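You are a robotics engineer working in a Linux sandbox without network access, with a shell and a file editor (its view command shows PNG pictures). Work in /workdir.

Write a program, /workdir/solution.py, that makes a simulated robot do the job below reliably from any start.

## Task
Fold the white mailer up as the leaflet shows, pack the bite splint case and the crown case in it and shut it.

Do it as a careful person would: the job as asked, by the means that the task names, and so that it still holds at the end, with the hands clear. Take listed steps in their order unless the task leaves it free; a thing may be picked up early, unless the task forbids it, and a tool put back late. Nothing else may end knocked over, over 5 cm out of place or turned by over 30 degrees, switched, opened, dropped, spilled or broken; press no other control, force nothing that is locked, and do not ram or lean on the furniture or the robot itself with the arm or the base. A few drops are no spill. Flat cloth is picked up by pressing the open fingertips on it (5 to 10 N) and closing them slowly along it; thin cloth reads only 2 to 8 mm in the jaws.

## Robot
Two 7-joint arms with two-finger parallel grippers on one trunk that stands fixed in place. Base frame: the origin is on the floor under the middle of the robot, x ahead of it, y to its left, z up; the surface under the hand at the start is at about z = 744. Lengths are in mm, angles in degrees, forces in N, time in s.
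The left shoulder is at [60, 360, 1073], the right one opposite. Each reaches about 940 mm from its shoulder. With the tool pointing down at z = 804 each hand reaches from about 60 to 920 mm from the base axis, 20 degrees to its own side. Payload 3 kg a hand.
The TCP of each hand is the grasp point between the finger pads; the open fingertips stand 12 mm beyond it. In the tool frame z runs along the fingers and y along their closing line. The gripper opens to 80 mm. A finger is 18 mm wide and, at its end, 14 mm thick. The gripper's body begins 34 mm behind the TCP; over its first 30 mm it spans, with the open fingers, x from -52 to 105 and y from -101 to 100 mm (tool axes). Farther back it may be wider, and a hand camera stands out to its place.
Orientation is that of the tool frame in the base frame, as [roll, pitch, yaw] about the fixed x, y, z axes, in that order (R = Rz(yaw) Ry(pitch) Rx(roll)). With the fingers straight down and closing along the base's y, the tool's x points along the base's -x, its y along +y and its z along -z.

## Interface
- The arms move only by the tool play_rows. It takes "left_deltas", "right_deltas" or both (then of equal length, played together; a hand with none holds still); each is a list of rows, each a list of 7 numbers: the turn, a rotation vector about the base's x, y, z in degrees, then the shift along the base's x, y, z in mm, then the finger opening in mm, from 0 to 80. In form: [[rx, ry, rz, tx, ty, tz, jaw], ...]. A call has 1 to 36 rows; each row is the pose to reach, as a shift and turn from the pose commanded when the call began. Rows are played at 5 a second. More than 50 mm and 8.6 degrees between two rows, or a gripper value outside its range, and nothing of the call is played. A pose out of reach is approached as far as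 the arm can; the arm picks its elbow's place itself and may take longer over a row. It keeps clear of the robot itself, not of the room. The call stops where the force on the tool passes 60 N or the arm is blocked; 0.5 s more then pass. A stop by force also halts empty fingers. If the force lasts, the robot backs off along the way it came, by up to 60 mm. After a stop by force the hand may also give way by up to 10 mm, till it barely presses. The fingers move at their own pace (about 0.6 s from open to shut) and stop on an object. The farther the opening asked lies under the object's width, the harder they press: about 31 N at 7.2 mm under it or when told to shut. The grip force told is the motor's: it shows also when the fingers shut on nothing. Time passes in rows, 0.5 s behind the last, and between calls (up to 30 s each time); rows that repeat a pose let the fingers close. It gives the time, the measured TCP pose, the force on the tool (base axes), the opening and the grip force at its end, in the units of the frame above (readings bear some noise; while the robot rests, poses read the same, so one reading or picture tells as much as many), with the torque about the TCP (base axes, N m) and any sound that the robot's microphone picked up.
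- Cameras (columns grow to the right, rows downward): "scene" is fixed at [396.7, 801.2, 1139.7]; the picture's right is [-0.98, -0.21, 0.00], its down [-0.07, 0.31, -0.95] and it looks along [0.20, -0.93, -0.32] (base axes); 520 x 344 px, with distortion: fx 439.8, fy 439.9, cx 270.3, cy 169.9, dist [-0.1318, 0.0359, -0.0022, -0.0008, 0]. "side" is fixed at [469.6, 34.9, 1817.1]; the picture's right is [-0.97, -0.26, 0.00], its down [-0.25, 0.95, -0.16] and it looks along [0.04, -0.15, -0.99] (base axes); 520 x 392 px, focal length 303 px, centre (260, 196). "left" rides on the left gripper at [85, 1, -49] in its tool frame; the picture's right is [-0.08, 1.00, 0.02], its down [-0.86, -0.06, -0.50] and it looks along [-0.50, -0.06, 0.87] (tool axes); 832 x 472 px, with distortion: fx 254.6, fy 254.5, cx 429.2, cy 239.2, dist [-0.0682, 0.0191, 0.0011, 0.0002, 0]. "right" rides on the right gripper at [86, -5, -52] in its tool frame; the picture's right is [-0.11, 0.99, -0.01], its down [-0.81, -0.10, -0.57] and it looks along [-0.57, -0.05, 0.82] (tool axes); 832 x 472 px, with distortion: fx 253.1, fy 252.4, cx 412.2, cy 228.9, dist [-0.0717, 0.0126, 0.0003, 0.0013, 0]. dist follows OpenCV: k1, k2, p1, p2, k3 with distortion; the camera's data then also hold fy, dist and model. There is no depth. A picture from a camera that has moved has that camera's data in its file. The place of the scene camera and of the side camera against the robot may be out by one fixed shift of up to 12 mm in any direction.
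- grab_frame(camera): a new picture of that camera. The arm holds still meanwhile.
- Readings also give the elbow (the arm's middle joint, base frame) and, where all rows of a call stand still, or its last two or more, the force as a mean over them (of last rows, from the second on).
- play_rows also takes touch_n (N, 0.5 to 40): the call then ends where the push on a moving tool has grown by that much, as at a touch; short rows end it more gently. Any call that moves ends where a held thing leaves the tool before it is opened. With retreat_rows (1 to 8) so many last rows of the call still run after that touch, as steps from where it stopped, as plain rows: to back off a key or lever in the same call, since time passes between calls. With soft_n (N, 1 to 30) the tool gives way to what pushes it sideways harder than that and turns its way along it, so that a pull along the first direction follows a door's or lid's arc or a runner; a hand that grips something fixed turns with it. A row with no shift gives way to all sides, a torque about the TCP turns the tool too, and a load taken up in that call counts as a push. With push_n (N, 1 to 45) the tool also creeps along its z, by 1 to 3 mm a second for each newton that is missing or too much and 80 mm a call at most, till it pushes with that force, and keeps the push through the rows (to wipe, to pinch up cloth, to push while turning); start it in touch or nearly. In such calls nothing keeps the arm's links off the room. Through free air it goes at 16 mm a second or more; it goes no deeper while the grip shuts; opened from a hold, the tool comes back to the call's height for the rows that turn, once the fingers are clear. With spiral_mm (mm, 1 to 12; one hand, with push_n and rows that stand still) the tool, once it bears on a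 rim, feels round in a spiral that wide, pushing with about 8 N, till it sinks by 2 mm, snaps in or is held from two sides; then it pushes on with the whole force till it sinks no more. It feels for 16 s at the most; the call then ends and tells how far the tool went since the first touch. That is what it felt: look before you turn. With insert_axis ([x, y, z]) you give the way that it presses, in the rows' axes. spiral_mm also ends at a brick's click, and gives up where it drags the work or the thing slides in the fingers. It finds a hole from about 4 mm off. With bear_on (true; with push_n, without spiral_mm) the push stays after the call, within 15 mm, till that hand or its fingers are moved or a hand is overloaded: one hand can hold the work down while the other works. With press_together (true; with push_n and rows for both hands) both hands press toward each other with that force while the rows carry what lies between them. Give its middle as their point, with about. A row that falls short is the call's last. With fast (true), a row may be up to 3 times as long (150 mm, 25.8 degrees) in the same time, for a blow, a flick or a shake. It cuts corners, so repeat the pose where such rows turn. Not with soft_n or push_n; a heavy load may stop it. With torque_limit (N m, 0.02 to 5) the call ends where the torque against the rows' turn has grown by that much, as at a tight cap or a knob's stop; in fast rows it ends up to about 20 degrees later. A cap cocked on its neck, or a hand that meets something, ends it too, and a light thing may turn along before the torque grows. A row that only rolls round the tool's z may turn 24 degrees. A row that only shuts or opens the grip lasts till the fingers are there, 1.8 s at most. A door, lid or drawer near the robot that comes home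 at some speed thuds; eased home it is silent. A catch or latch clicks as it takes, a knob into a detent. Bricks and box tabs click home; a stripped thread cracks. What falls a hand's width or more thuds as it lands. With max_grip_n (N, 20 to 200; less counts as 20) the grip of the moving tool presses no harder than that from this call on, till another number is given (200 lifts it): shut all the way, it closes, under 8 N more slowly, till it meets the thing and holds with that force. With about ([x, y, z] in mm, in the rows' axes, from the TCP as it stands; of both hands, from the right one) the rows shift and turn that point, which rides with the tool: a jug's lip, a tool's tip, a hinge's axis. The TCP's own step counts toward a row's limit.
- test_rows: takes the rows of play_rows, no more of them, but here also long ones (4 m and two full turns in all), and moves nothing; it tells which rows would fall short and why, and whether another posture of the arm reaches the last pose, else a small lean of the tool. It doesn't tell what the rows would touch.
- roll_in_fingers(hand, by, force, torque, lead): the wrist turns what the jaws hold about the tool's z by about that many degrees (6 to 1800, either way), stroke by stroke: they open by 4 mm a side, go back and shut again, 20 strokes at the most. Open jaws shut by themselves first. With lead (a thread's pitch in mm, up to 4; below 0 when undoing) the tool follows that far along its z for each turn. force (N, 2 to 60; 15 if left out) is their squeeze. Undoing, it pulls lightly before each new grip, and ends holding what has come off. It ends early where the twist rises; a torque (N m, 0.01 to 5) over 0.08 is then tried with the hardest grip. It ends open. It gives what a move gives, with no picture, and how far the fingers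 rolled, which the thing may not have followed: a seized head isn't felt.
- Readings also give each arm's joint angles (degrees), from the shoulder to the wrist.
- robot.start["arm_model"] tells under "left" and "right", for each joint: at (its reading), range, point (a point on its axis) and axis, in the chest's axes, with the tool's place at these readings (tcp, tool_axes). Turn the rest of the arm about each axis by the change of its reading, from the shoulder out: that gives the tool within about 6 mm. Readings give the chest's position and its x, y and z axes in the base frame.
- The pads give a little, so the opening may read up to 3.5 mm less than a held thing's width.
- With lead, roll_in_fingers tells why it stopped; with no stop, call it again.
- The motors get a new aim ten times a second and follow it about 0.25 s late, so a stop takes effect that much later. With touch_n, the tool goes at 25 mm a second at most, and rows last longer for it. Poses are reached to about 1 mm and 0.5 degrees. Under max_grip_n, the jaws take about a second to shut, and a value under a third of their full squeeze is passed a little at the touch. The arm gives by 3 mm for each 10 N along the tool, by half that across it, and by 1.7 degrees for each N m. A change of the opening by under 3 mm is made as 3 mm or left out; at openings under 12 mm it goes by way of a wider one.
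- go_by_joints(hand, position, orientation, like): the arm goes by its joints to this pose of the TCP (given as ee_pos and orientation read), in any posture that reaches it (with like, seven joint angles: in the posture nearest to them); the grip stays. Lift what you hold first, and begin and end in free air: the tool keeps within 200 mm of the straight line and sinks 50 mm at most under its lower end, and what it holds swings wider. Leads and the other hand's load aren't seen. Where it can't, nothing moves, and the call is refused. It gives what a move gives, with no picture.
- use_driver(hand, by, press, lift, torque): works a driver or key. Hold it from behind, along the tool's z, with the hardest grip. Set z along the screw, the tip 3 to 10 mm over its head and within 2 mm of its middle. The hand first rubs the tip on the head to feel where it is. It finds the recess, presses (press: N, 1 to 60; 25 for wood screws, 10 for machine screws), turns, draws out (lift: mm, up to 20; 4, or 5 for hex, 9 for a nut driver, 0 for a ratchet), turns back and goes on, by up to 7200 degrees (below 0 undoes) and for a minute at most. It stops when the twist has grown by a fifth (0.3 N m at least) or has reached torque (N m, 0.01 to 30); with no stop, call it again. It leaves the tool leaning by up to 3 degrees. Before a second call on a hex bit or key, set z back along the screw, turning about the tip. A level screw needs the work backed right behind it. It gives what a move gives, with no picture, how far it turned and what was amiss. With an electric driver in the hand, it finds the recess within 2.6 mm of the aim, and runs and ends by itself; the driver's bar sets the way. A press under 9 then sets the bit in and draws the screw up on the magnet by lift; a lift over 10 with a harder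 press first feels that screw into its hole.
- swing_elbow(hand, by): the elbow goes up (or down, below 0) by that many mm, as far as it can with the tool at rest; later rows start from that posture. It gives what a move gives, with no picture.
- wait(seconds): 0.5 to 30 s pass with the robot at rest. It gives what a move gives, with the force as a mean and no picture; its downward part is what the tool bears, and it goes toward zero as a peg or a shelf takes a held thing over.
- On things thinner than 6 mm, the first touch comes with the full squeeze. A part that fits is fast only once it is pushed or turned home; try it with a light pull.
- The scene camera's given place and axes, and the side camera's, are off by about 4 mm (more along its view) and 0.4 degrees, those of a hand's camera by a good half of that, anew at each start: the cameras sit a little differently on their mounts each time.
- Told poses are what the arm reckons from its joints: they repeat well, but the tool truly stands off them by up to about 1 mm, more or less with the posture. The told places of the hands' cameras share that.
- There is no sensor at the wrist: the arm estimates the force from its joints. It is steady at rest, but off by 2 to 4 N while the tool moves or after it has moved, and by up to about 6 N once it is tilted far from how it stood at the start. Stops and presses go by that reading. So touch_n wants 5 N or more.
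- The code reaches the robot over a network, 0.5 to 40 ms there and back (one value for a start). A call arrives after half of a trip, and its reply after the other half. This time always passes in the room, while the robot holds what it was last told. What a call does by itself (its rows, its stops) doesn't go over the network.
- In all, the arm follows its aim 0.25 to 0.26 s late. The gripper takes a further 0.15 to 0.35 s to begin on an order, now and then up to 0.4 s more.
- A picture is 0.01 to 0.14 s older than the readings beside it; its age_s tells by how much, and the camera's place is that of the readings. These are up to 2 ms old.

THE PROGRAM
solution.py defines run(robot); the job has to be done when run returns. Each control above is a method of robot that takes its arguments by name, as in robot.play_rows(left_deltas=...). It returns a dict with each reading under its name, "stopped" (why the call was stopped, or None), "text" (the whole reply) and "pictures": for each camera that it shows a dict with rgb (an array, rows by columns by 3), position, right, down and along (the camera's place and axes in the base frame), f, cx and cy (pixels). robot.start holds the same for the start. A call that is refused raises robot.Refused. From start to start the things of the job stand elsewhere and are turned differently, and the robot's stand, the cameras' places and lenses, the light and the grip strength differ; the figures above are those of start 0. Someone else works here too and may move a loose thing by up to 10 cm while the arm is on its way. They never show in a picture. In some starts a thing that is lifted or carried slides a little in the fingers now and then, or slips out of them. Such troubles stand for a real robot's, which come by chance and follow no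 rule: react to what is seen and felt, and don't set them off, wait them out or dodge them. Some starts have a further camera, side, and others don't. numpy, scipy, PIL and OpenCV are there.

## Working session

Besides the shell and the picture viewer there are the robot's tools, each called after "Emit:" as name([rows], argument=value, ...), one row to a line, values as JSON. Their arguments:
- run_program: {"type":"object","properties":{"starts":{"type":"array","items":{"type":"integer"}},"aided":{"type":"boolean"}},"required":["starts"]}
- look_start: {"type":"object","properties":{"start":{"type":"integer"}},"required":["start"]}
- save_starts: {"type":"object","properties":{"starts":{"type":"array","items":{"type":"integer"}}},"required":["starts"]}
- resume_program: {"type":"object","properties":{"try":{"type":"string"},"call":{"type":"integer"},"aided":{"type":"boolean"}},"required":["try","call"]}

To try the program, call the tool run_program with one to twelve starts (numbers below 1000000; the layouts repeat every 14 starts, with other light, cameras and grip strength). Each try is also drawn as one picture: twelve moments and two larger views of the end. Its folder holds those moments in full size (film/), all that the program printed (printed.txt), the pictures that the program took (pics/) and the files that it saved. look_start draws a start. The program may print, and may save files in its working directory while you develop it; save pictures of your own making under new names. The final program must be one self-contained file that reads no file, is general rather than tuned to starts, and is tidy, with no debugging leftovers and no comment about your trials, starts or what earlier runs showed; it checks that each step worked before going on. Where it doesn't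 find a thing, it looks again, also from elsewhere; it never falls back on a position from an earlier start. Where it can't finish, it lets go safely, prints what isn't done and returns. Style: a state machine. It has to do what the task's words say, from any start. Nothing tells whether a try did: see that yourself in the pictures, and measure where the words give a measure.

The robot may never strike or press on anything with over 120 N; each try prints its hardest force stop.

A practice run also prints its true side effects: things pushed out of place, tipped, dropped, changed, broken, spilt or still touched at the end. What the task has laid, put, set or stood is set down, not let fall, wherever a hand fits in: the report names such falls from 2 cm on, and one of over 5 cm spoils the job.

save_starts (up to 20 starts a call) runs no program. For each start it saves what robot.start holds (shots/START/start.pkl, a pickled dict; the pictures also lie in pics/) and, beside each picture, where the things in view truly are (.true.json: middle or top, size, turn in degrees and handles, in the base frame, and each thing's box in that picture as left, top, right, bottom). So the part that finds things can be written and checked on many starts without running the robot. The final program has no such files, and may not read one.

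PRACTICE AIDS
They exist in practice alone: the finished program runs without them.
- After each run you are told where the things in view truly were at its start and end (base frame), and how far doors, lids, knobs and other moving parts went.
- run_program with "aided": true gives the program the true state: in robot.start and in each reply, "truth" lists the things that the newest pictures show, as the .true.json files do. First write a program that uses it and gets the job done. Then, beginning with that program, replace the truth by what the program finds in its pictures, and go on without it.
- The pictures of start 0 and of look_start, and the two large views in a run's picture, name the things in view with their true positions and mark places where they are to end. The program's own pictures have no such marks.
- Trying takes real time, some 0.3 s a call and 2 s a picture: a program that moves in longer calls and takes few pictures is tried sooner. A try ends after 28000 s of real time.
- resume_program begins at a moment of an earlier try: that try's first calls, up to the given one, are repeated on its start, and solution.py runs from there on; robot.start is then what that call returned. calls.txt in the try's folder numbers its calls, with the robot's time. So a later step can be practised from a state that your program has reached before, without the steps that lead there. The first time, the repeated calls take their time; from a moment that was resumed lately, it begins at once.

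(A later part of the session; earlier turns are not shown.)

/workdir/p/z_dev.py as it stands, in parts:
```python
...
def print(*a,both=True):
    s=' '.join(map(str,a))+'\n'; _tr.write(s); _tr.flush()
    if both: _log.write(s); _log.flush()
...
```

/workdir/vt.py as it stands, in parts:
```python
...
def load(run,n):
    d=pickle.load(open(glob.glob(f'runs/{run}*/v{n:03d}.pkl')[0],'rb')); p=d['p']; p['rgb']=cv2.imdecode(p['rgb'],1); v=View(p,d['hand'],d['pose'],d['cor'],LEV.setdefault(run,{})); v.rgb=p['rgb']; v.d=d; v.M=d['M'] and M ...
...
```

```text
truly, at the start (base frame, mm): white mailer middle [625.0, 101.0, 736.0], turned -180.0 degrees; bite splint case middle [719.0, 318.0, 745.0], turned -120.0 degrees; white mailer inside top [625.0, 97.0, 738.0], turned -180.0 degrees; crown case middle [593.0, -334.0, 743.0], turned 151.0 degrees; white mailer right lid wing middle [524.0, -74.0, 736.0], turned to 0.0 degrees (shut 90.0, open 0.0); white mailer tuck flap middle [625.0, -157.0, 736.0], turned to -0.0 degrees (shut 90.0, open 0.0); white mailer lid middle [625.0, -74.0, 736.0], turned to -0.0 degrees (shut 90.0, open 0.0); white mailer right back ear middle [515.0, 14.0, 736.0], turned to 0.0 degrees (shut 90.0, open 0.0); white mailer right front ear middle [515.0, 187.0, 736.0], turned to -0.0 degrees (shut 90.0, open 0.0); white mailer back wall middle [625.0, 12.0, 736.0], turned to -0.0 degrees (shut 90.0, open 0.0); white mailer front wall middle [625.0, 188.0, 736.0], turned to 0.0 degrees (shut 90.0, open 0.0); white mailer left lid wing middle [725.0, -74.0, 736.0], turned to 0.0 degrees (shut 90.0, open 0.0); white mailer right outer wall middle [505.0, 100.0, 736.0], turned to -0.0 degrees (shut 90.0, open 0.0); white mailer right wall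 top middle [470.0, 100.0, 736.0], turned to -0.0 degrees (shut 90.0, open 0.0); white mailer right inner wall middle [436.0, 100.0, 736.0], turned to -0.0 degrees (shut 90.0, open 0.0); white mailer left front ear middle [735.0, 187.0, 736.0], turned to -0.0 degrees (shut 90.0, open 0.0)
truly, at the end (base frame, mm): white mailer middle [577.0, 7.0, 736.0], turned -89.0 degrees; bite splint case middle [573.0, 42.0, 748.0], turned -179.0 degrees; white mailer inside top [581.0, 7.0, 738.0], turned -89.0 degrees; white mailer left wall top middle [576.0, 92.0, 799.0], turned to 92.6 degrees (shut 90.0, open 0.0); white mailer right wall top middle [578.0, -79.0, 799.0], turned to 91.0 degrees (shut 90.0, open 0.0); white mailer left front ear middle [544.0, 91.0, 767.0], turned to 89.5 degrees (shut 90.0, open 0.0); white mailer right front ear middle [547.0, -79.0, 767.0], turned to 89.7 degrees (shut 90.0, open 0.0); white mailer left outer wall middle [576.0, 95.0, 768.0], turned to 89.6 degrees (shut 90.0, open 0.0); white mailer right outer wall middle [578.0, -82.0, 768.0], turned to 89.6 degrees (shut 90.0, open 0.0); white mailer left lid wing middle [577.0, 81.0, 774.0], turned to 95.3 degrees (shut 90.0, open 0.0); white mailer right lid wing middle [579.0, -69.0, 774.0], turned to 94.5 degrees (shut 90.0, open 0.0); white mailer left inner wall middle [576.0, 88.0, 768.0], turned to 86.7 degrees (shut 90.0, open 0.0); white mailer right inner wall middle [578.0, -75.0, 768.0], turned to 88.3 degrees (shut 90.0, open 0.0); white mailer left back ear middle [607.0, 92.0, 766.0], turned to 89.5 degrees (shut 90.0, open 0.0); white mailer right back ear middle [609.0, -78.0, 766.0], turned to 89.9 degrees (shut 90.0, open 0.0); white mailer lid middle [578.0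, 7.0, 797.0], turned to 91.5 degrees (shut 90.0, open 0.0)
truly, parts that move: white mailer right lid wing turns from 90 (shut) to 0 (open) degrees: 0 at the start, 0 to 159.2 on the way, 94.5 at the end; white mailer tuck flap turns from 90 (shut) to 0 (open) degrees: -0 at the start, -0.6 to 112.6 on the way, 88.1 at the end; white mailer lid turns from 90 (shut) to 0 (open) degrees: -0 at the start, -1.7 to 91.5 on the way, 91.5 at the end; white mailer right back ear turns from 90 (shut) to 0 (open) degrees: 0 at the start, 0 to 160 on the way, 89.9 at the end; white mailer right front ear turns from 90 (shut) to 0 (open) degrees: -0 at the start, -0 to 159 on the way, 89.7 at the end; white mailer back wall turns from 90 (shut) to 0 (open) degrees: -0 at the start, -0.1 to 91.2 on the way, 90.9 at the end; white mailer front wall turns from 90 (shut) to 0 (open) degrees: 0 at the start, 0 to 92.4 on the way, 89.4 at the end; white mailer left lid wing turns from 90 (shut) to 0 (open) degrees: 0 at the start, 0 to 160.6 on the way, 95.3 at the end
Done: the mailer is folded, holds both cases and is shut.

start 206: the program ran to its end; ended at 1101 s after 488 calls; force stops 0; side effects: none; picture: runs/093_start206/film.png
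truly, at the start (base frame, mm): white mailer middle [600.0, 163.0, 750.0], turned -69.0 degrees; bite splint case middle [626.0, 500.0, 759.0], turned -177.0 degrees; white mailer inside top [604.0, 164.0, 751.0], turned -69.0 degrees; crown case middle [677.0, -132.0, 757.0], turned -135.0 degrees; white mailer right front ear middle [560.0, 29.0, 750.0], turned to -0.0 degrees (shut 90.0, open 0.0); white mailer right inner wall middle [669.0, -14.0, 750.0], turned to 0.0 degrees (shut 90.0, open 0.0); white mailer left inner wall middle [531.0, 339.0, 750.0], turned to 0.0 degrees (shut 90.0, open 0.0); white mailer right wall top middle [657.0, 18.0, 750.0], turned to 0.0 degrees (shut 90.0, open 0.0); white mailer right outer wall middle [644.0, 51.0, 750.0], turned to -0.0 degrees (shut 90.0, open 0.0); white mailer left wall top middle [544.0, 307.0, 750.0], turned to 0.0 degrees (shut 90.0, open 0.0); white mailer front wall middle [519.0, 131.0, 750.0], turned to 0.0 degrees (shut 90.0, open 0.0); white mailer left outer wall middle [557.0, 274.0, 750.0], turned to -0.0 degrees (shut 90.0, open 0.0); white mailer left front ear middle [480.0, 233.0, 750.0], turned to -0.0 degrees (shut 90.0, open 0.0); white mailer left back ear middle [641.0, 297.0, 750.0], turned to 0.0 degrees (shut 90.0, open 0.0); white mailer right back ear middle [721.0, 92.0, 750.0], turned to 0.0 degrees (shut 90.0, open 0.0); white mailer left lid wing middle [727.0, 320.0, 750.0], turned to 0.0 degrees (shut 90.0, open 0.0)
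truly, at the end (base frame, mm): white mailer middle [560.0, 5.0, 750.0], turned -89.0 degrees; bite splint case middle [557.0, 40.0, 762.0], turned -179.0 degrees; white mailer inside top [564.0, 5.0, 751.0], turned -89.0 degrees; crown case middle [559.0, -20.0, 760.0], turned -179.0 degrees; white mailer right wall top middle [561.0, -81.0, 813.0], turned to 93.5 degrees (shut 90.0, open 0.0); white mailer left wall top middle [559.0, 90.0, 813.0], turned to 89.6 degrees (shut 90.0, open 0.0); white mailer right front ear middle [529.0, -81.0, 780.0], turned to 89.5 degrees (shut 90.0, open 0.0); white mailer left front ear middle [528.0, 89.0, 780.0], turned to 89.5 degrees (shut 90.0, open 0.0); white mailer right outer wall middle [561.0, -84.0, 781.0], turned to 89.6 degrees (shut 90.0, open 0.0); white mailer right lid wing middle [562.0, -70.0, 787.0], turned to 95.3 degrees (shut 90.0, open 0.0); white mailer left outer wall middle [559.0, 93.0, 781.0], turned to 89.6 degrees (shut 90.0, open 0.0); white mailer left lid wing middle [561.0, 79.0, 787.0], turned to 96.3 degrees (shut 90.0, open 0.0); white mailer right inner wall middle [561.0, -77.0, 781.0], turned to 85.8 degrees (shut 90.0, open 0.0); white mailer left inner wall middle [559.0, 86.0, 782.0], turned to 89.7 degrees (shut 90.0, open 0.0); white mailer right back ear middle [592.0, -80.0, 779.0], turned to 89.5 degrees (shut 90.0, open 0.0); white mailer left back ear middle [590.0, 90.0, 779.0], turned to 89.5 degrees (shut 90.0, open 0.0)
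truly, parts that move: white mailer right front ear turns from 90 (shut) to 0 (open) degrees: -0 at the start, -0 to 161.7 on the way, 89.5 at the end; white mailer right inner wall turns from 90 (shut) to 0 (open) degrees: 0 at the start, 0 to 135.7 on the way, 85.8 at the end; white mailer left inner wall turns from 90 (shut) to 0 (open) degrees: 0 at the start, 0 to 102.1 on the way, 89.7 at the end; white mailer right wall top turns from 90 (shut) to 0 (open) degrees: 0 at the start, -0.5 to 94.7 on the way, 93.5 at the end; white mailer right outer wall turns from 90 (shut) to 0 (open) degrees: -0 at the start, -0 to 90.5 on the way, 89.6 at the end; white mailer left wall top turns from 90 (shut) to 0 (open) degrees: 0 at the start, -0.4 to 97.8 on the way, 89.6 at the end; white mailer front wall turns from 90 (shut) to 0 (open) degrees: 0 at the start, -0.1 to 92.4 on the way, 89.4 at the end; white mailer left outer wall turns from 90 (shut) to 0 (open) degrees: -0 at the start, -0 to 90.4 on the way, 89.6 at the end
Done: the mailer is folded, holds both cases and is shut.

start 207: the program ran to its end; ended at 1183 s after 527 calls; force stops 1, the hardest at 66 N; side effects: none; picture: runs/093_start207/film.png
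truly, at the start (base frame, mm): white mailer middle [614.0, 134.0, 736.0], turned -79.0 degrees; bite splint case middle [764.0, -119.0, 744.0], turned 118.0 degrees; white mailer inside top [618.0, 135.0, 737.0], turned -79.0 degrees; crown case middle [496.0, 419.0, 744.0], turned 100.0 degrees; white mailer left front ear middle [508.0, 225.0, 736.0], turned to -0.0 degrees (shut 90.0, open 0.0); white mailer left inner wall middle [578.0, 320.0, 736.0], turned to 0.0 degrees (shut 90.0, open 0.0); white mailer right front ear middle [550.0, 10.0, 736.0], turned to -0.0 degrees (shut 90.0, open 0.0); white mailer left wall top middle [585.0, 286.0, 736.0], turned to 0.0 degrees (shut 90.0, open 0.0); white mailer left outer wall middle [591.0, 252.0, 736.0], turned to -0.0 degrees (shut 90.0, open 0.0); white mailer right wall top middle [644.0, -18.0, 736.0], turned to 0.0 degrees (shut 90.0, open 0.0); white mailer right outer wall middle [637.0, 16.0, 736.0], turned to -0.0 degrees (shut 90.0, open 0.0); white mailer front wall middle [528.0, 117.0, 736.0], turned to 0.0 degrees (shut 90.0, open 0.0); white mailer right inner wall middle [650.0, -52.0, 736.0], turned to 0.0 degrees (shut 90.0, open 0.0); white mailer left back ear middle [678.0, 259.0, 736.0], turned to 0.0 degrees (shut 90.0, open 0.0); white mailer right back ear middle [720.0, 43.0, 736.0], turned to 0.0 degrees (shut 90.0, open 0.0); white mailer back wall middle [701.0, 151.0, 736.0], turned to -0.0 degrees (shut 90.0, open 0.0)
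truly, at the end (base frame, mm): white mailer middle [573.0, -1.0, 736.0], turned -91.0 degrees; bite splint case middle [572.0, -36.0, 747.0], turned 179.0 degrees; white mailer inside top [577.0, -1.0, 737.0], turned -91.0 degrees; crown case middle [581.0, 34.0, 747.0], turned 89.0 degrees; white mailer left wall top middle [574.0, 84.0, 799.0], turned to 90.2 degrees (shut 90.0, open 0.0); white mailer right wall top middle [571.0, -86.0, 799.0], turned to 93.2 degrees (shut 90.0, open 0.0); white mailer left front ear middle [542.0, 85.0, 766.0], turned to 89.5 degrees (shut 90.0, open 0.0); white mailer right front ear middle [539.0, -85.0, 766.0], turned to 89.5 degrees (shut 90.0, open 0.0); white mailer left outer wall middle [574.0, 88.0, 768.0], turned to 89.6 degrees (shut 90.0, open 0.0); white mailer right outer wall middle [571.0, -89.0, 768.0], turned to 89.6 degrees (shut 90.0, open 0.0); white mailer right lid wing middle [572.0, -76.0, 773.0], turned to 93.2 degrees (shut 90.0, open 0.0); white mailer left lid wing middle [575.0, 74.0, 774.0], turned to 95.8 degrees (shut 90.0, open 0.0); white mailer left inner wall middle [574.0, 81.0, 768.0], turned to 89.2 degrees (shut 90.0, open 0.0); white mailer right inner wall middle [571.0, -82.0, 768.0], turned to 86.2 degrees (shut 90.0, open 0.0); white mailer left back ear middle [605.0, 84.0, 766.0], turned to 89.5 degrees (shut 90.0, open 0.0); white mailer right back ear middle [602.0, -86.0, 766.0], turned to 89.5 degrees (shut 90.0, open 0.0)
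truly, parts that move: white mailer left front ear turns from 90 (shut) to 0 (open) degrees: -0 at the start, -0 to 158.8 on the way, 89.5 at the end; white mailer left inner wall turns from 90 (shut) to 0 (open) degrees: 0 at the start, 0 to 136.1 on the way, 89.2 at the end; white mailer right front ear turns from 90 (shut) to 0 (open) degrees: -0 at the start, -0 to 159.7 on the way, 89.5 at the end; white mailer left wall top turns from 90 (shut) to 0 (open) degrees: 0 at the start, -0.4 to 91.8 on the way, 90.2 at the end; white mailer left outer wall turns from 90 (shut) to 0 (open) degrees: -0 at the start, -0.4 to 90.5 on the way, 89.6 at the end; white mailer right wall top turns from 90 (shut) to 0 (open) degrees: 0 at the start, -0.1 to 94.3 on the way, 93.2 at the end; white mailer right outer wall turns from 90 (shut) to 0 (open) degrees: -0 at the start, -0 to 90.5 on the way, 89.6 at the end; white mailer front wall turns from 90 (shut) to 0 (open) degrees: 0 at the start, -0.1 to 92.4 on the way, 89.4 at the end
Done: the mailer is folded, holds both cases and is shut.

start 208: the program ran to its end; ended at 1182 s after 518 calls; force stops 0; side effects: none; picture: runs/093_start208/film.png
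truly, at the start (base frame, mm): white mailer middle [710.0, 157.0, 750.0], turned 48.0 degrees; bite splint case middle [662.0, 477.0, 759.0], turned -131.0 degrees; white mailer inside top [707.0, 160.0, 752.0], turned 48.0 degrees; crown case middle [837.0, -48.0, 758.0], turned 72.0 degrees; white mailer left front ear middle [700.0, 18.0, 750.0], turned to -0.0 degrees (shut 90.0, open 0.0); white mailer tuck flap middle [520.0, 331.0, 750.0], turned to -0.0 degrees (shut 90.0, open 0.0); white mailer left wall top middle [606.0, 43.0, 750.0], turned to 0.0 degrees (shut 90.0, open 0.0); white mailer left inner wall middle [583.0, 18.0, 750.0], turned to 0.0 degrees (shut 90.0, open 0.0); white mailer left outer wall middle [629.0, 69.0, 750.0], turned to -0.0 degrees (shut 90.0, open 0.0); white mailer front wall middle [775.0, 98.0, 750.0], turned to 0.0 degrees (shut 90.0, open 0.0); white mailer lid middle [581.0, 275.0, 750.0], turned to -0.0 degrees (shut 90.0, open 0.0); white mailer right lid wing middle [649.0, 349.0, 750.0], turned to 0.0 degrees (shut 90.0, open 0.0); white mailer left back ear middle [572.0, 135.0, 750.0], turned to 0.0 degrees (shut 90.0, open 0.0); white mailer left lid wing middle [514.0, 201.0, 750.0], turned to 0.0 degrees (shut 90.0, open 0.0); white mailer back wall middle [645.0, 217.0, 750.0], turned to -0.0 degrees (shut 90.0, open 0.0); white mailer right front ear middle [848.0, 180.0, 750.0], turned to -0.0 degrees (shut 90.0, open 0.0)
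truly, at the end (base frame, mm): white mailer middle [572.0, 3.0, 750.0], turned -90.0 degrees; bite splint case middle [571.0, 39.0, 762.0], turned 180.0 degrees; white mailer inside top [576.0, 3.0, 752.0], turned -90.0 degrees; crown case middle [570.0, -23.0, 761.0], turned 91.0 degrees; white mailer right wall top middle [572.0, -82.0, 813.0], turned to 91.4 degrees (shut 90.0, open 0.0); white mailer left wall top middle [572.0, 88.0, 813.0], turned to 88.3 degrees (shut 90.0, open 0.0); white mailer right front ear middle [541.0, -82.0, 781.0], turned to 89.5 degrees (shut 90.0, open 0.0); white mailer left front ear middle [540.0, 88.0, 781.0], turned to 89.5 degrees (shut 90.0, open 0.0); white mailer right outer wall middle [572.0, -85.0, 782.0], turned to 89.6 degrees (shut 90.0, open 0.0); white mailer right lid wing middle [573.0, -72.0, 788.0], turned to 95.4 degrees (shut 90.0, open 0.0); white mailer left outer wall middle [572.0, 92.0, 782.0], turned to 89.6 degrees (shut 90.0, open 0.0); white mailer left lid wing middle [573.0, 78.0, 788.0], turned to 94.7 degrees (shut 90.0, open 0.0); white mailer right inner wall middle [572.0, -78.0, 782.0], turned to 87.9 degrees (shut 90.0, open 0.0); white mailer left inner wall middle [572.0, 84.0, 783.0], turned to 91.1 degrees (shut 90.0, open 0.0); white mailer right back ear middle [603.0, -82.0, 780.0], turned to 89.5 degrees (shut 90.0, open 0.0); white mailer left back ear middle [603.0, 88.0, 780.0], turned to 89.5 degrees (shut 90.0, open 0.0)
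truly, parts that move: white mailer left front ear turns from 90 (shut) to 0 (open) degrees: -0 at the start, -0 to 158.1 on the way, 89.5 at the end; white mailer tuck flap turns from 90 (shut) to 0 (open) degrees: -0 at the start, -0 to 117.2 on the way, 88.1 at the end; white mailer left wall top turns from 90 (shut) to 0 (open) degrees: 0 at the start, -0.4 to 90.7 on the way, 88.3 at the end; white mailer left inner wall turns from 90 (shut) to 0 (open) degrees: 0 at the start, 0 to 133.8 on the way, 91.1 at the end; white mailer left outer wall turns from 90 (shut) to 0 (open) degrees: -0 at the start, -0.9 to 90.4 on the way, 89.6 at the end; white mailer front wall turns from 90 (shut) to 0 (open) degrees: 0 at the start, -0.1 to 92.4 on the way, 89.4 at the end; white mailer lid turns from 90 (shut) to 0 (open) degrees: -0 at the start, -2 to 91.5 on the way, 91.5 at the end; white mailer right lid wing turns from 90 (shut) to 0 (open) degrees: 0 at the start, -0.2 to 161.8 on the way, 95.4 at the end
Done: the mailer is folded, holds both cases and is shut.

start 209: the program ran to its end; ended at 1200 s after 535 calls; force stops 0; side effects: none; picture: runs/093_start209/film.png
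truly, at the start (base frame, mm): white mailer middle [667.0, -262.0, 736.0], turned 132.0 degrees; bite splint case middle [699.0, 62.0, 745.0], turned 54.0 degrees; white mailer inside top [664.0, -265.0, 738.0], turned 132.0 degrees; crown case middle [642.0, -532.0, 743.0], turned -54.0 degrees; white mailer tuck flap middle [476.0, -434.0, 736.0], turned to -0.0 degrees (shut 90.0, open 0.0); white mailer lid middle [538.0, -379.0, 736.0], turned to -0.0 degrees (shut 90.0, open 0.0); white mailer right lid wing middle [470.0, -304.0, 736.0], turned to 0.0 degrees (shut 90.0, open 0.0); white mailer right front ear middle [658.0, -122.0, 736.0], turned to -0.0 degrees (shut 90.0, open 0.0); white mailer right inner wall middle [541.0, -121.0, 736.0], turned to 0.0 degrees (shut 90.0, open 0.0); white mailer right wall top middle [563.0, -147.0, 736.0], turned to 0.0 degrees (shut 90.0, open 0.0); white mailer right outer wall middle [587.0, -173.0, 736.0], turned to -0.0 degrees (shut 90.0, open 0.0); white mailer left lid wing middle [604.0, -453.0, 736.0], turned to 0.0 degrees (shut 90.0, open 0.0); white mailer back wall middle [602.0, -321.0, 736.0], turned to -0.0 degrees (shut 90.0, open 0.0); white mailer right back ear middle [529.0, -238.0, 736.0], turned to 0.0 degrees (shut 90.0, open 0.0); white mailer front wall middle [732.0, -203.0, 736.0], turned to 0.0 degrees (shut 90.0, open 0.0); white mailer left back ear middle [676.0, -402.0, 736.0], turned to 0.0 degrees (shut 90.0, open 0.0)
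truly, at the end (base frame, mm): white mailer middle [565.0, -62.0, 736.0], turned -89.0 degrees; bite splint case middle [562.0, -27.0, 748.0], turned 1.0 degrees; white mailer inside top [569.0, -62.0, 738.0], turned -89.0 degrees; crown case middle [564.0, -87.0, 746.0], turned 1.0 degrees; white mailer left wall top middle [563.0, 23.0, 799.0], turned to 87.9 degrees (shut 90.0, open 0.0); white mailer right wall top middle [567.0, -147.0, 799.0], turned to 91.6 degrees (shut 90.0, open 0.0); white mailer left front ear middle [531.0, 22.0, 767.0], turned to 89.5 degrees (shut 90.0, open 0.0); white mailer right front ear middle [536.0, -148.0, 767.0], turned to 89.5 degrees (shut 90.0, open 0.0); white mailer left outer wall middle [563.0, 26.0, 768.0], turned to 89.6 degrees (shut 90.0, open 0.0); white mailer left lid wing middle [565.0, 13.0, 774.0], turned to 95.5 degrees (shut 90.0, open 0.0); white mailer right outer wall middle [567.0, -151.0, 768.0], turned to 89.6 degrees (shut 90.0, open 0.0); white mailer right lid wing middle [568.0, -137.0, 774.0], turned to 95.7 degrees (shut 90.0, open 0.0); white mailer left inner wall middle [563.0, 19.0, 769.0], turned to 91.4 degrees (shut 90.0, open 0.0); white mailer right inner wall middle [567.0, -144.0, 768.0], turned to 87.8 degrees (shut 90.0, open 0.0); white mailer left back ear middle [594.0, 24.0, 766.0], turned to 89.5 degrees (shut 90.0, open 0.0); white mailer right back ear middle [598.0, -147.0, 766.0], turned to 89.5 degrees (shut 90.0, open 0.0)
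truly, parts that move: white mailer tuck flap turns from 90 (shut) to 0 (open) degrees: -0 at the start, -0 to 114.2 on the way, 88.1 at the end; white mailer lid turns from 90 (shut) to 0 (open) degrees: -0 at the start, -2.1 to 91.5 on the way, 91.4 at the end; white mailer right lid wing turns from 90 (shut) to 0 (open) degrees: 0 at the start, -0.2 to 161.7 on the way, 95.7 at the end; white mailer right front ear turns from 90 (shut) to 0 (open) degrees: -0 at the start, -0 to 159.2 on the way, 89.5 at the end; white mailer right inner wall turns from 90 (shut) to 0 (open) degrees: 0 at the start, 0 to 135.8 on the way, 87.8 at the end; white mailer right wall top turns from 90 (shut) to 0 (open) degrees: 0 at the start, 0 to 92.7 on the way, 91.6 at the end; white mailer right outer wall turns from 90 (shut) to 0 (open) degrees: -0 at the start, -0 to 90.5 on the way, 89.6 at the end; white mailer left lid wing turns from 90 (shut) to 0 (open) degrees: 0 at the start, 0 to 161.9 on the way, 95.5 at the end
Done: the mailer is folded, holds both cases and is shut.
```

```bash
cd /workdir && for d in runs/093_*; do echo "$(basename $d): $(cat $d/printed.txt | cut -c1-130 | tr '\n' '|')"; done
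```

```text
093_start200: Done: the mailer is folded, holds both cases and is shut.|
093_start201: pack: the case has slipped out of the fingers|Done: the mailer is folded, holds both cases and is shut.|
093_start202: Done: the mailer is folded, holds both cases and is shut.|
093_start203: Done: the mailer is folded, holds both cases and is shut.|
093_start204: Done: the mailer is folded, holds both cases and is shut.|
093_start205: Done: the mailer is folded, holds both cases and is shut.|
093_start206: Done: the mailer is folded, holds both cases and is shut.|
093_start207: Done: the mailer is folded, holds both cases and is shut.|
093_start208: Done: the mailer is folded, holds both cases and is shut.|
093_start209: Done: the mailer is folded, holds both cases and is shut.|
```

```bash
cd /workdir && cat > /tmp/m.py <<'E'
import glob,json,cv2,numpy as np
tiles=[]
for d in sorted(glob.glob('runs/093_*')):
    js=sorted(glob.glob(d+'/pics/*.json')); inside=None
    for j in js:
        c=json.load(open(j)); p=c.get('position') or c.get('camera',{}).get('position')
        if p and 900<p[2]<945 and abs(p[1])<125 and p[0]<500: inside=j
    a=cv2.imread(inside[:-4]+'png')[90:400,216:616] if inside else np.zeros((310,400,3),np.uint8)
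    f=cv2.imread(sorted(glob.glob(d+'/film/*'))[-1])
    t=np.vstack([cv2.resize(a,(280,217)),cv2.resize(f,(280,185))]); cv2.putText(t,d[-3:]+' '+(inside or '')[-14:-5],(4,16),0,.5,(0,255,255),1); tiles.append(t); print(d,len(js),inside)
cv2.imwrite('v/a.png',np.vstack([np.hstack(tiles[:5]),np.hstack(tiles[5:])]))
E
python /tmp/m.py; cmp solution.py old/final_v2.py && echo same; sed -n 1,30p solution.py; grep -n "#" solution.py | cut -c1-130 | sed 's/^\([0-9]*\):.*#/\1 #/' | head -60
```

```text
runs/093_start200 90 runs/093_start200/pics/441_left.json
runs/093_start201 101 runs/093_start201/pics/495_left.json
runs/093_start202 95 runs/093_start202/pics/455_right.json
runs/093_start203 90 runs/093_start203/pics/433_right.json
runs/093_start204 104 runs/093_start204/pics/480_right.json
runs/093_start205 90 runs/093_start205/pics/436_right.json
runs/093_start206 94 runs/093_start206/pics/432_right.json
runs/093_start207 101 runs/093_start207/pics/469_right.json
runs/093_start208 100 runs/093_start208/pics/460_right.json
runs/093_start209 104 runs/093_start209/pics/476_right.json
same
"""Fold the white mailer, pack the bite splint case and the crown case in it, and shut it.

A state machine (class Job) works through the leaflet's steps with both hands. The hand
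cameras find the mailer and the cases anew before each step and check the step afterwards.
Card springs back, so a flap that has to stay up by itself is bent well past its place and
held there until the crease has set.

Units are mm, degrees, N and s. The mailer's frame has its origin on the table under the
middle of the floor panel, y toward the lid and z up.
"""
from collections import Counter, namedtuple
from contextlib import suppress
from itertools import product

import cv2
import numpy as np
from scipy import ndimage
from scipy.optimize import least_squares
from scipy.spatial import ConvexHull
from scipy.spatial.transform import Rotation

HANDS = ("left", "right")
OTHER = {"left": "right", "right": "left"}
SIDE = {"left": -1, "right": 1}  # sign of the mailer's x on that hand's side
CASES = ("bite splint case", "crown case")
X, Y, Z = np.eye(3)


class Trouble(Exception):
    """A step did not go as planned."""
24 # sign of the mailer's x on that hand's side
33 # ---------------------------------------------------------------- geometry
66 # ---------------------------------------------------------------- the mailer
68 # thickness; the creases lie in the card's middle plane
148 # ---------------------------------------------------------------- seeing
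151 # shift, turn, edge blur in pixels
181 # 0 on card, 1 on wood
273 # Upright card takes on some of the wood's colour, so the edge is placed by brightness.
367 # A block's footprint is what its outline covers both at its foot and at its top.
432 # ---------------------------------------------------------------- making room on the table
435 # level distance from the shoulder, with the fingers straight down at the table
436 # the blank is folded here, with its front wall toward the robot
437 # the mailer is drawn this much nearer once its front wall is up
438 # the blank needs the least room when it turns about this point
439 # the inside corner between an ear and a side flap
549 # ---------------------------------------------------------------- moving
551 # None: as it is
553 # between the fingertips, in the tool's frame
554 # in the mailer's frame, camera at the front
649 # A jolt, or card sliding out of a pinch, stops the arm too: go on with the remaining rows.
711 # ---------------------------------------------------------------- the job
713 # a crease held this long keeps about 60 % of its bend
714 # so a wall that was stood up springs back to this angle
715 # angles of a lift by the edge
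716 # cases that end at this x leave a gap for the lid's wings
717 # the front wall hides a case's near end: one seen before this y may block the tuck flap
768 # ------------------------------------------------------------ looking
848 # ------------------------------------------------------------ handling the cases
914 # ------------------------------------------------------------ moving the flat blank
939 # clear of the table's edge
954 # this notch may hang over the table's edge
966 # ------------------------------------------------------------ states
1045 # lift it by the friction of a finger pressed to its edge
1302 # it stands on its edge: tip it over
1348 # a finger stays above the neighbour
```

View /workdir/v/a.png

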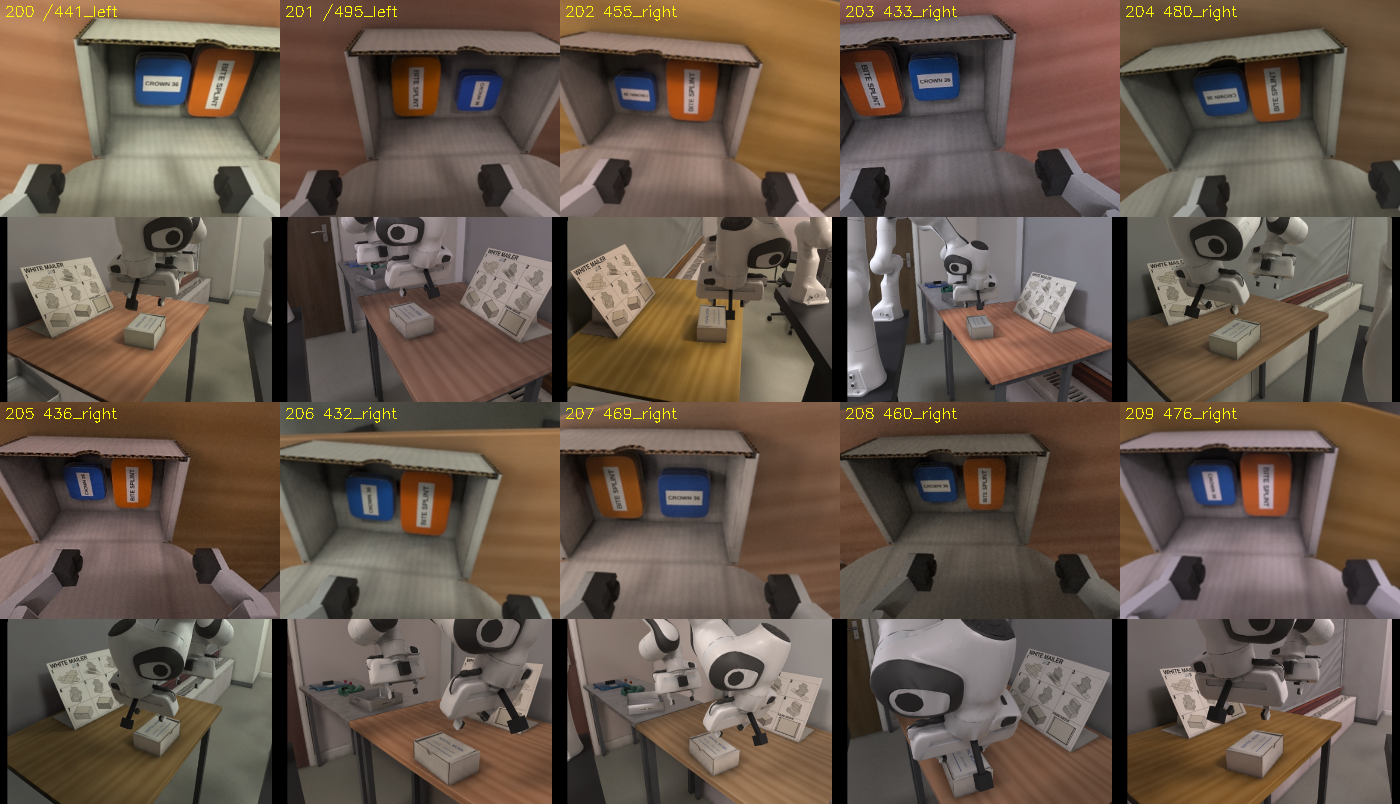

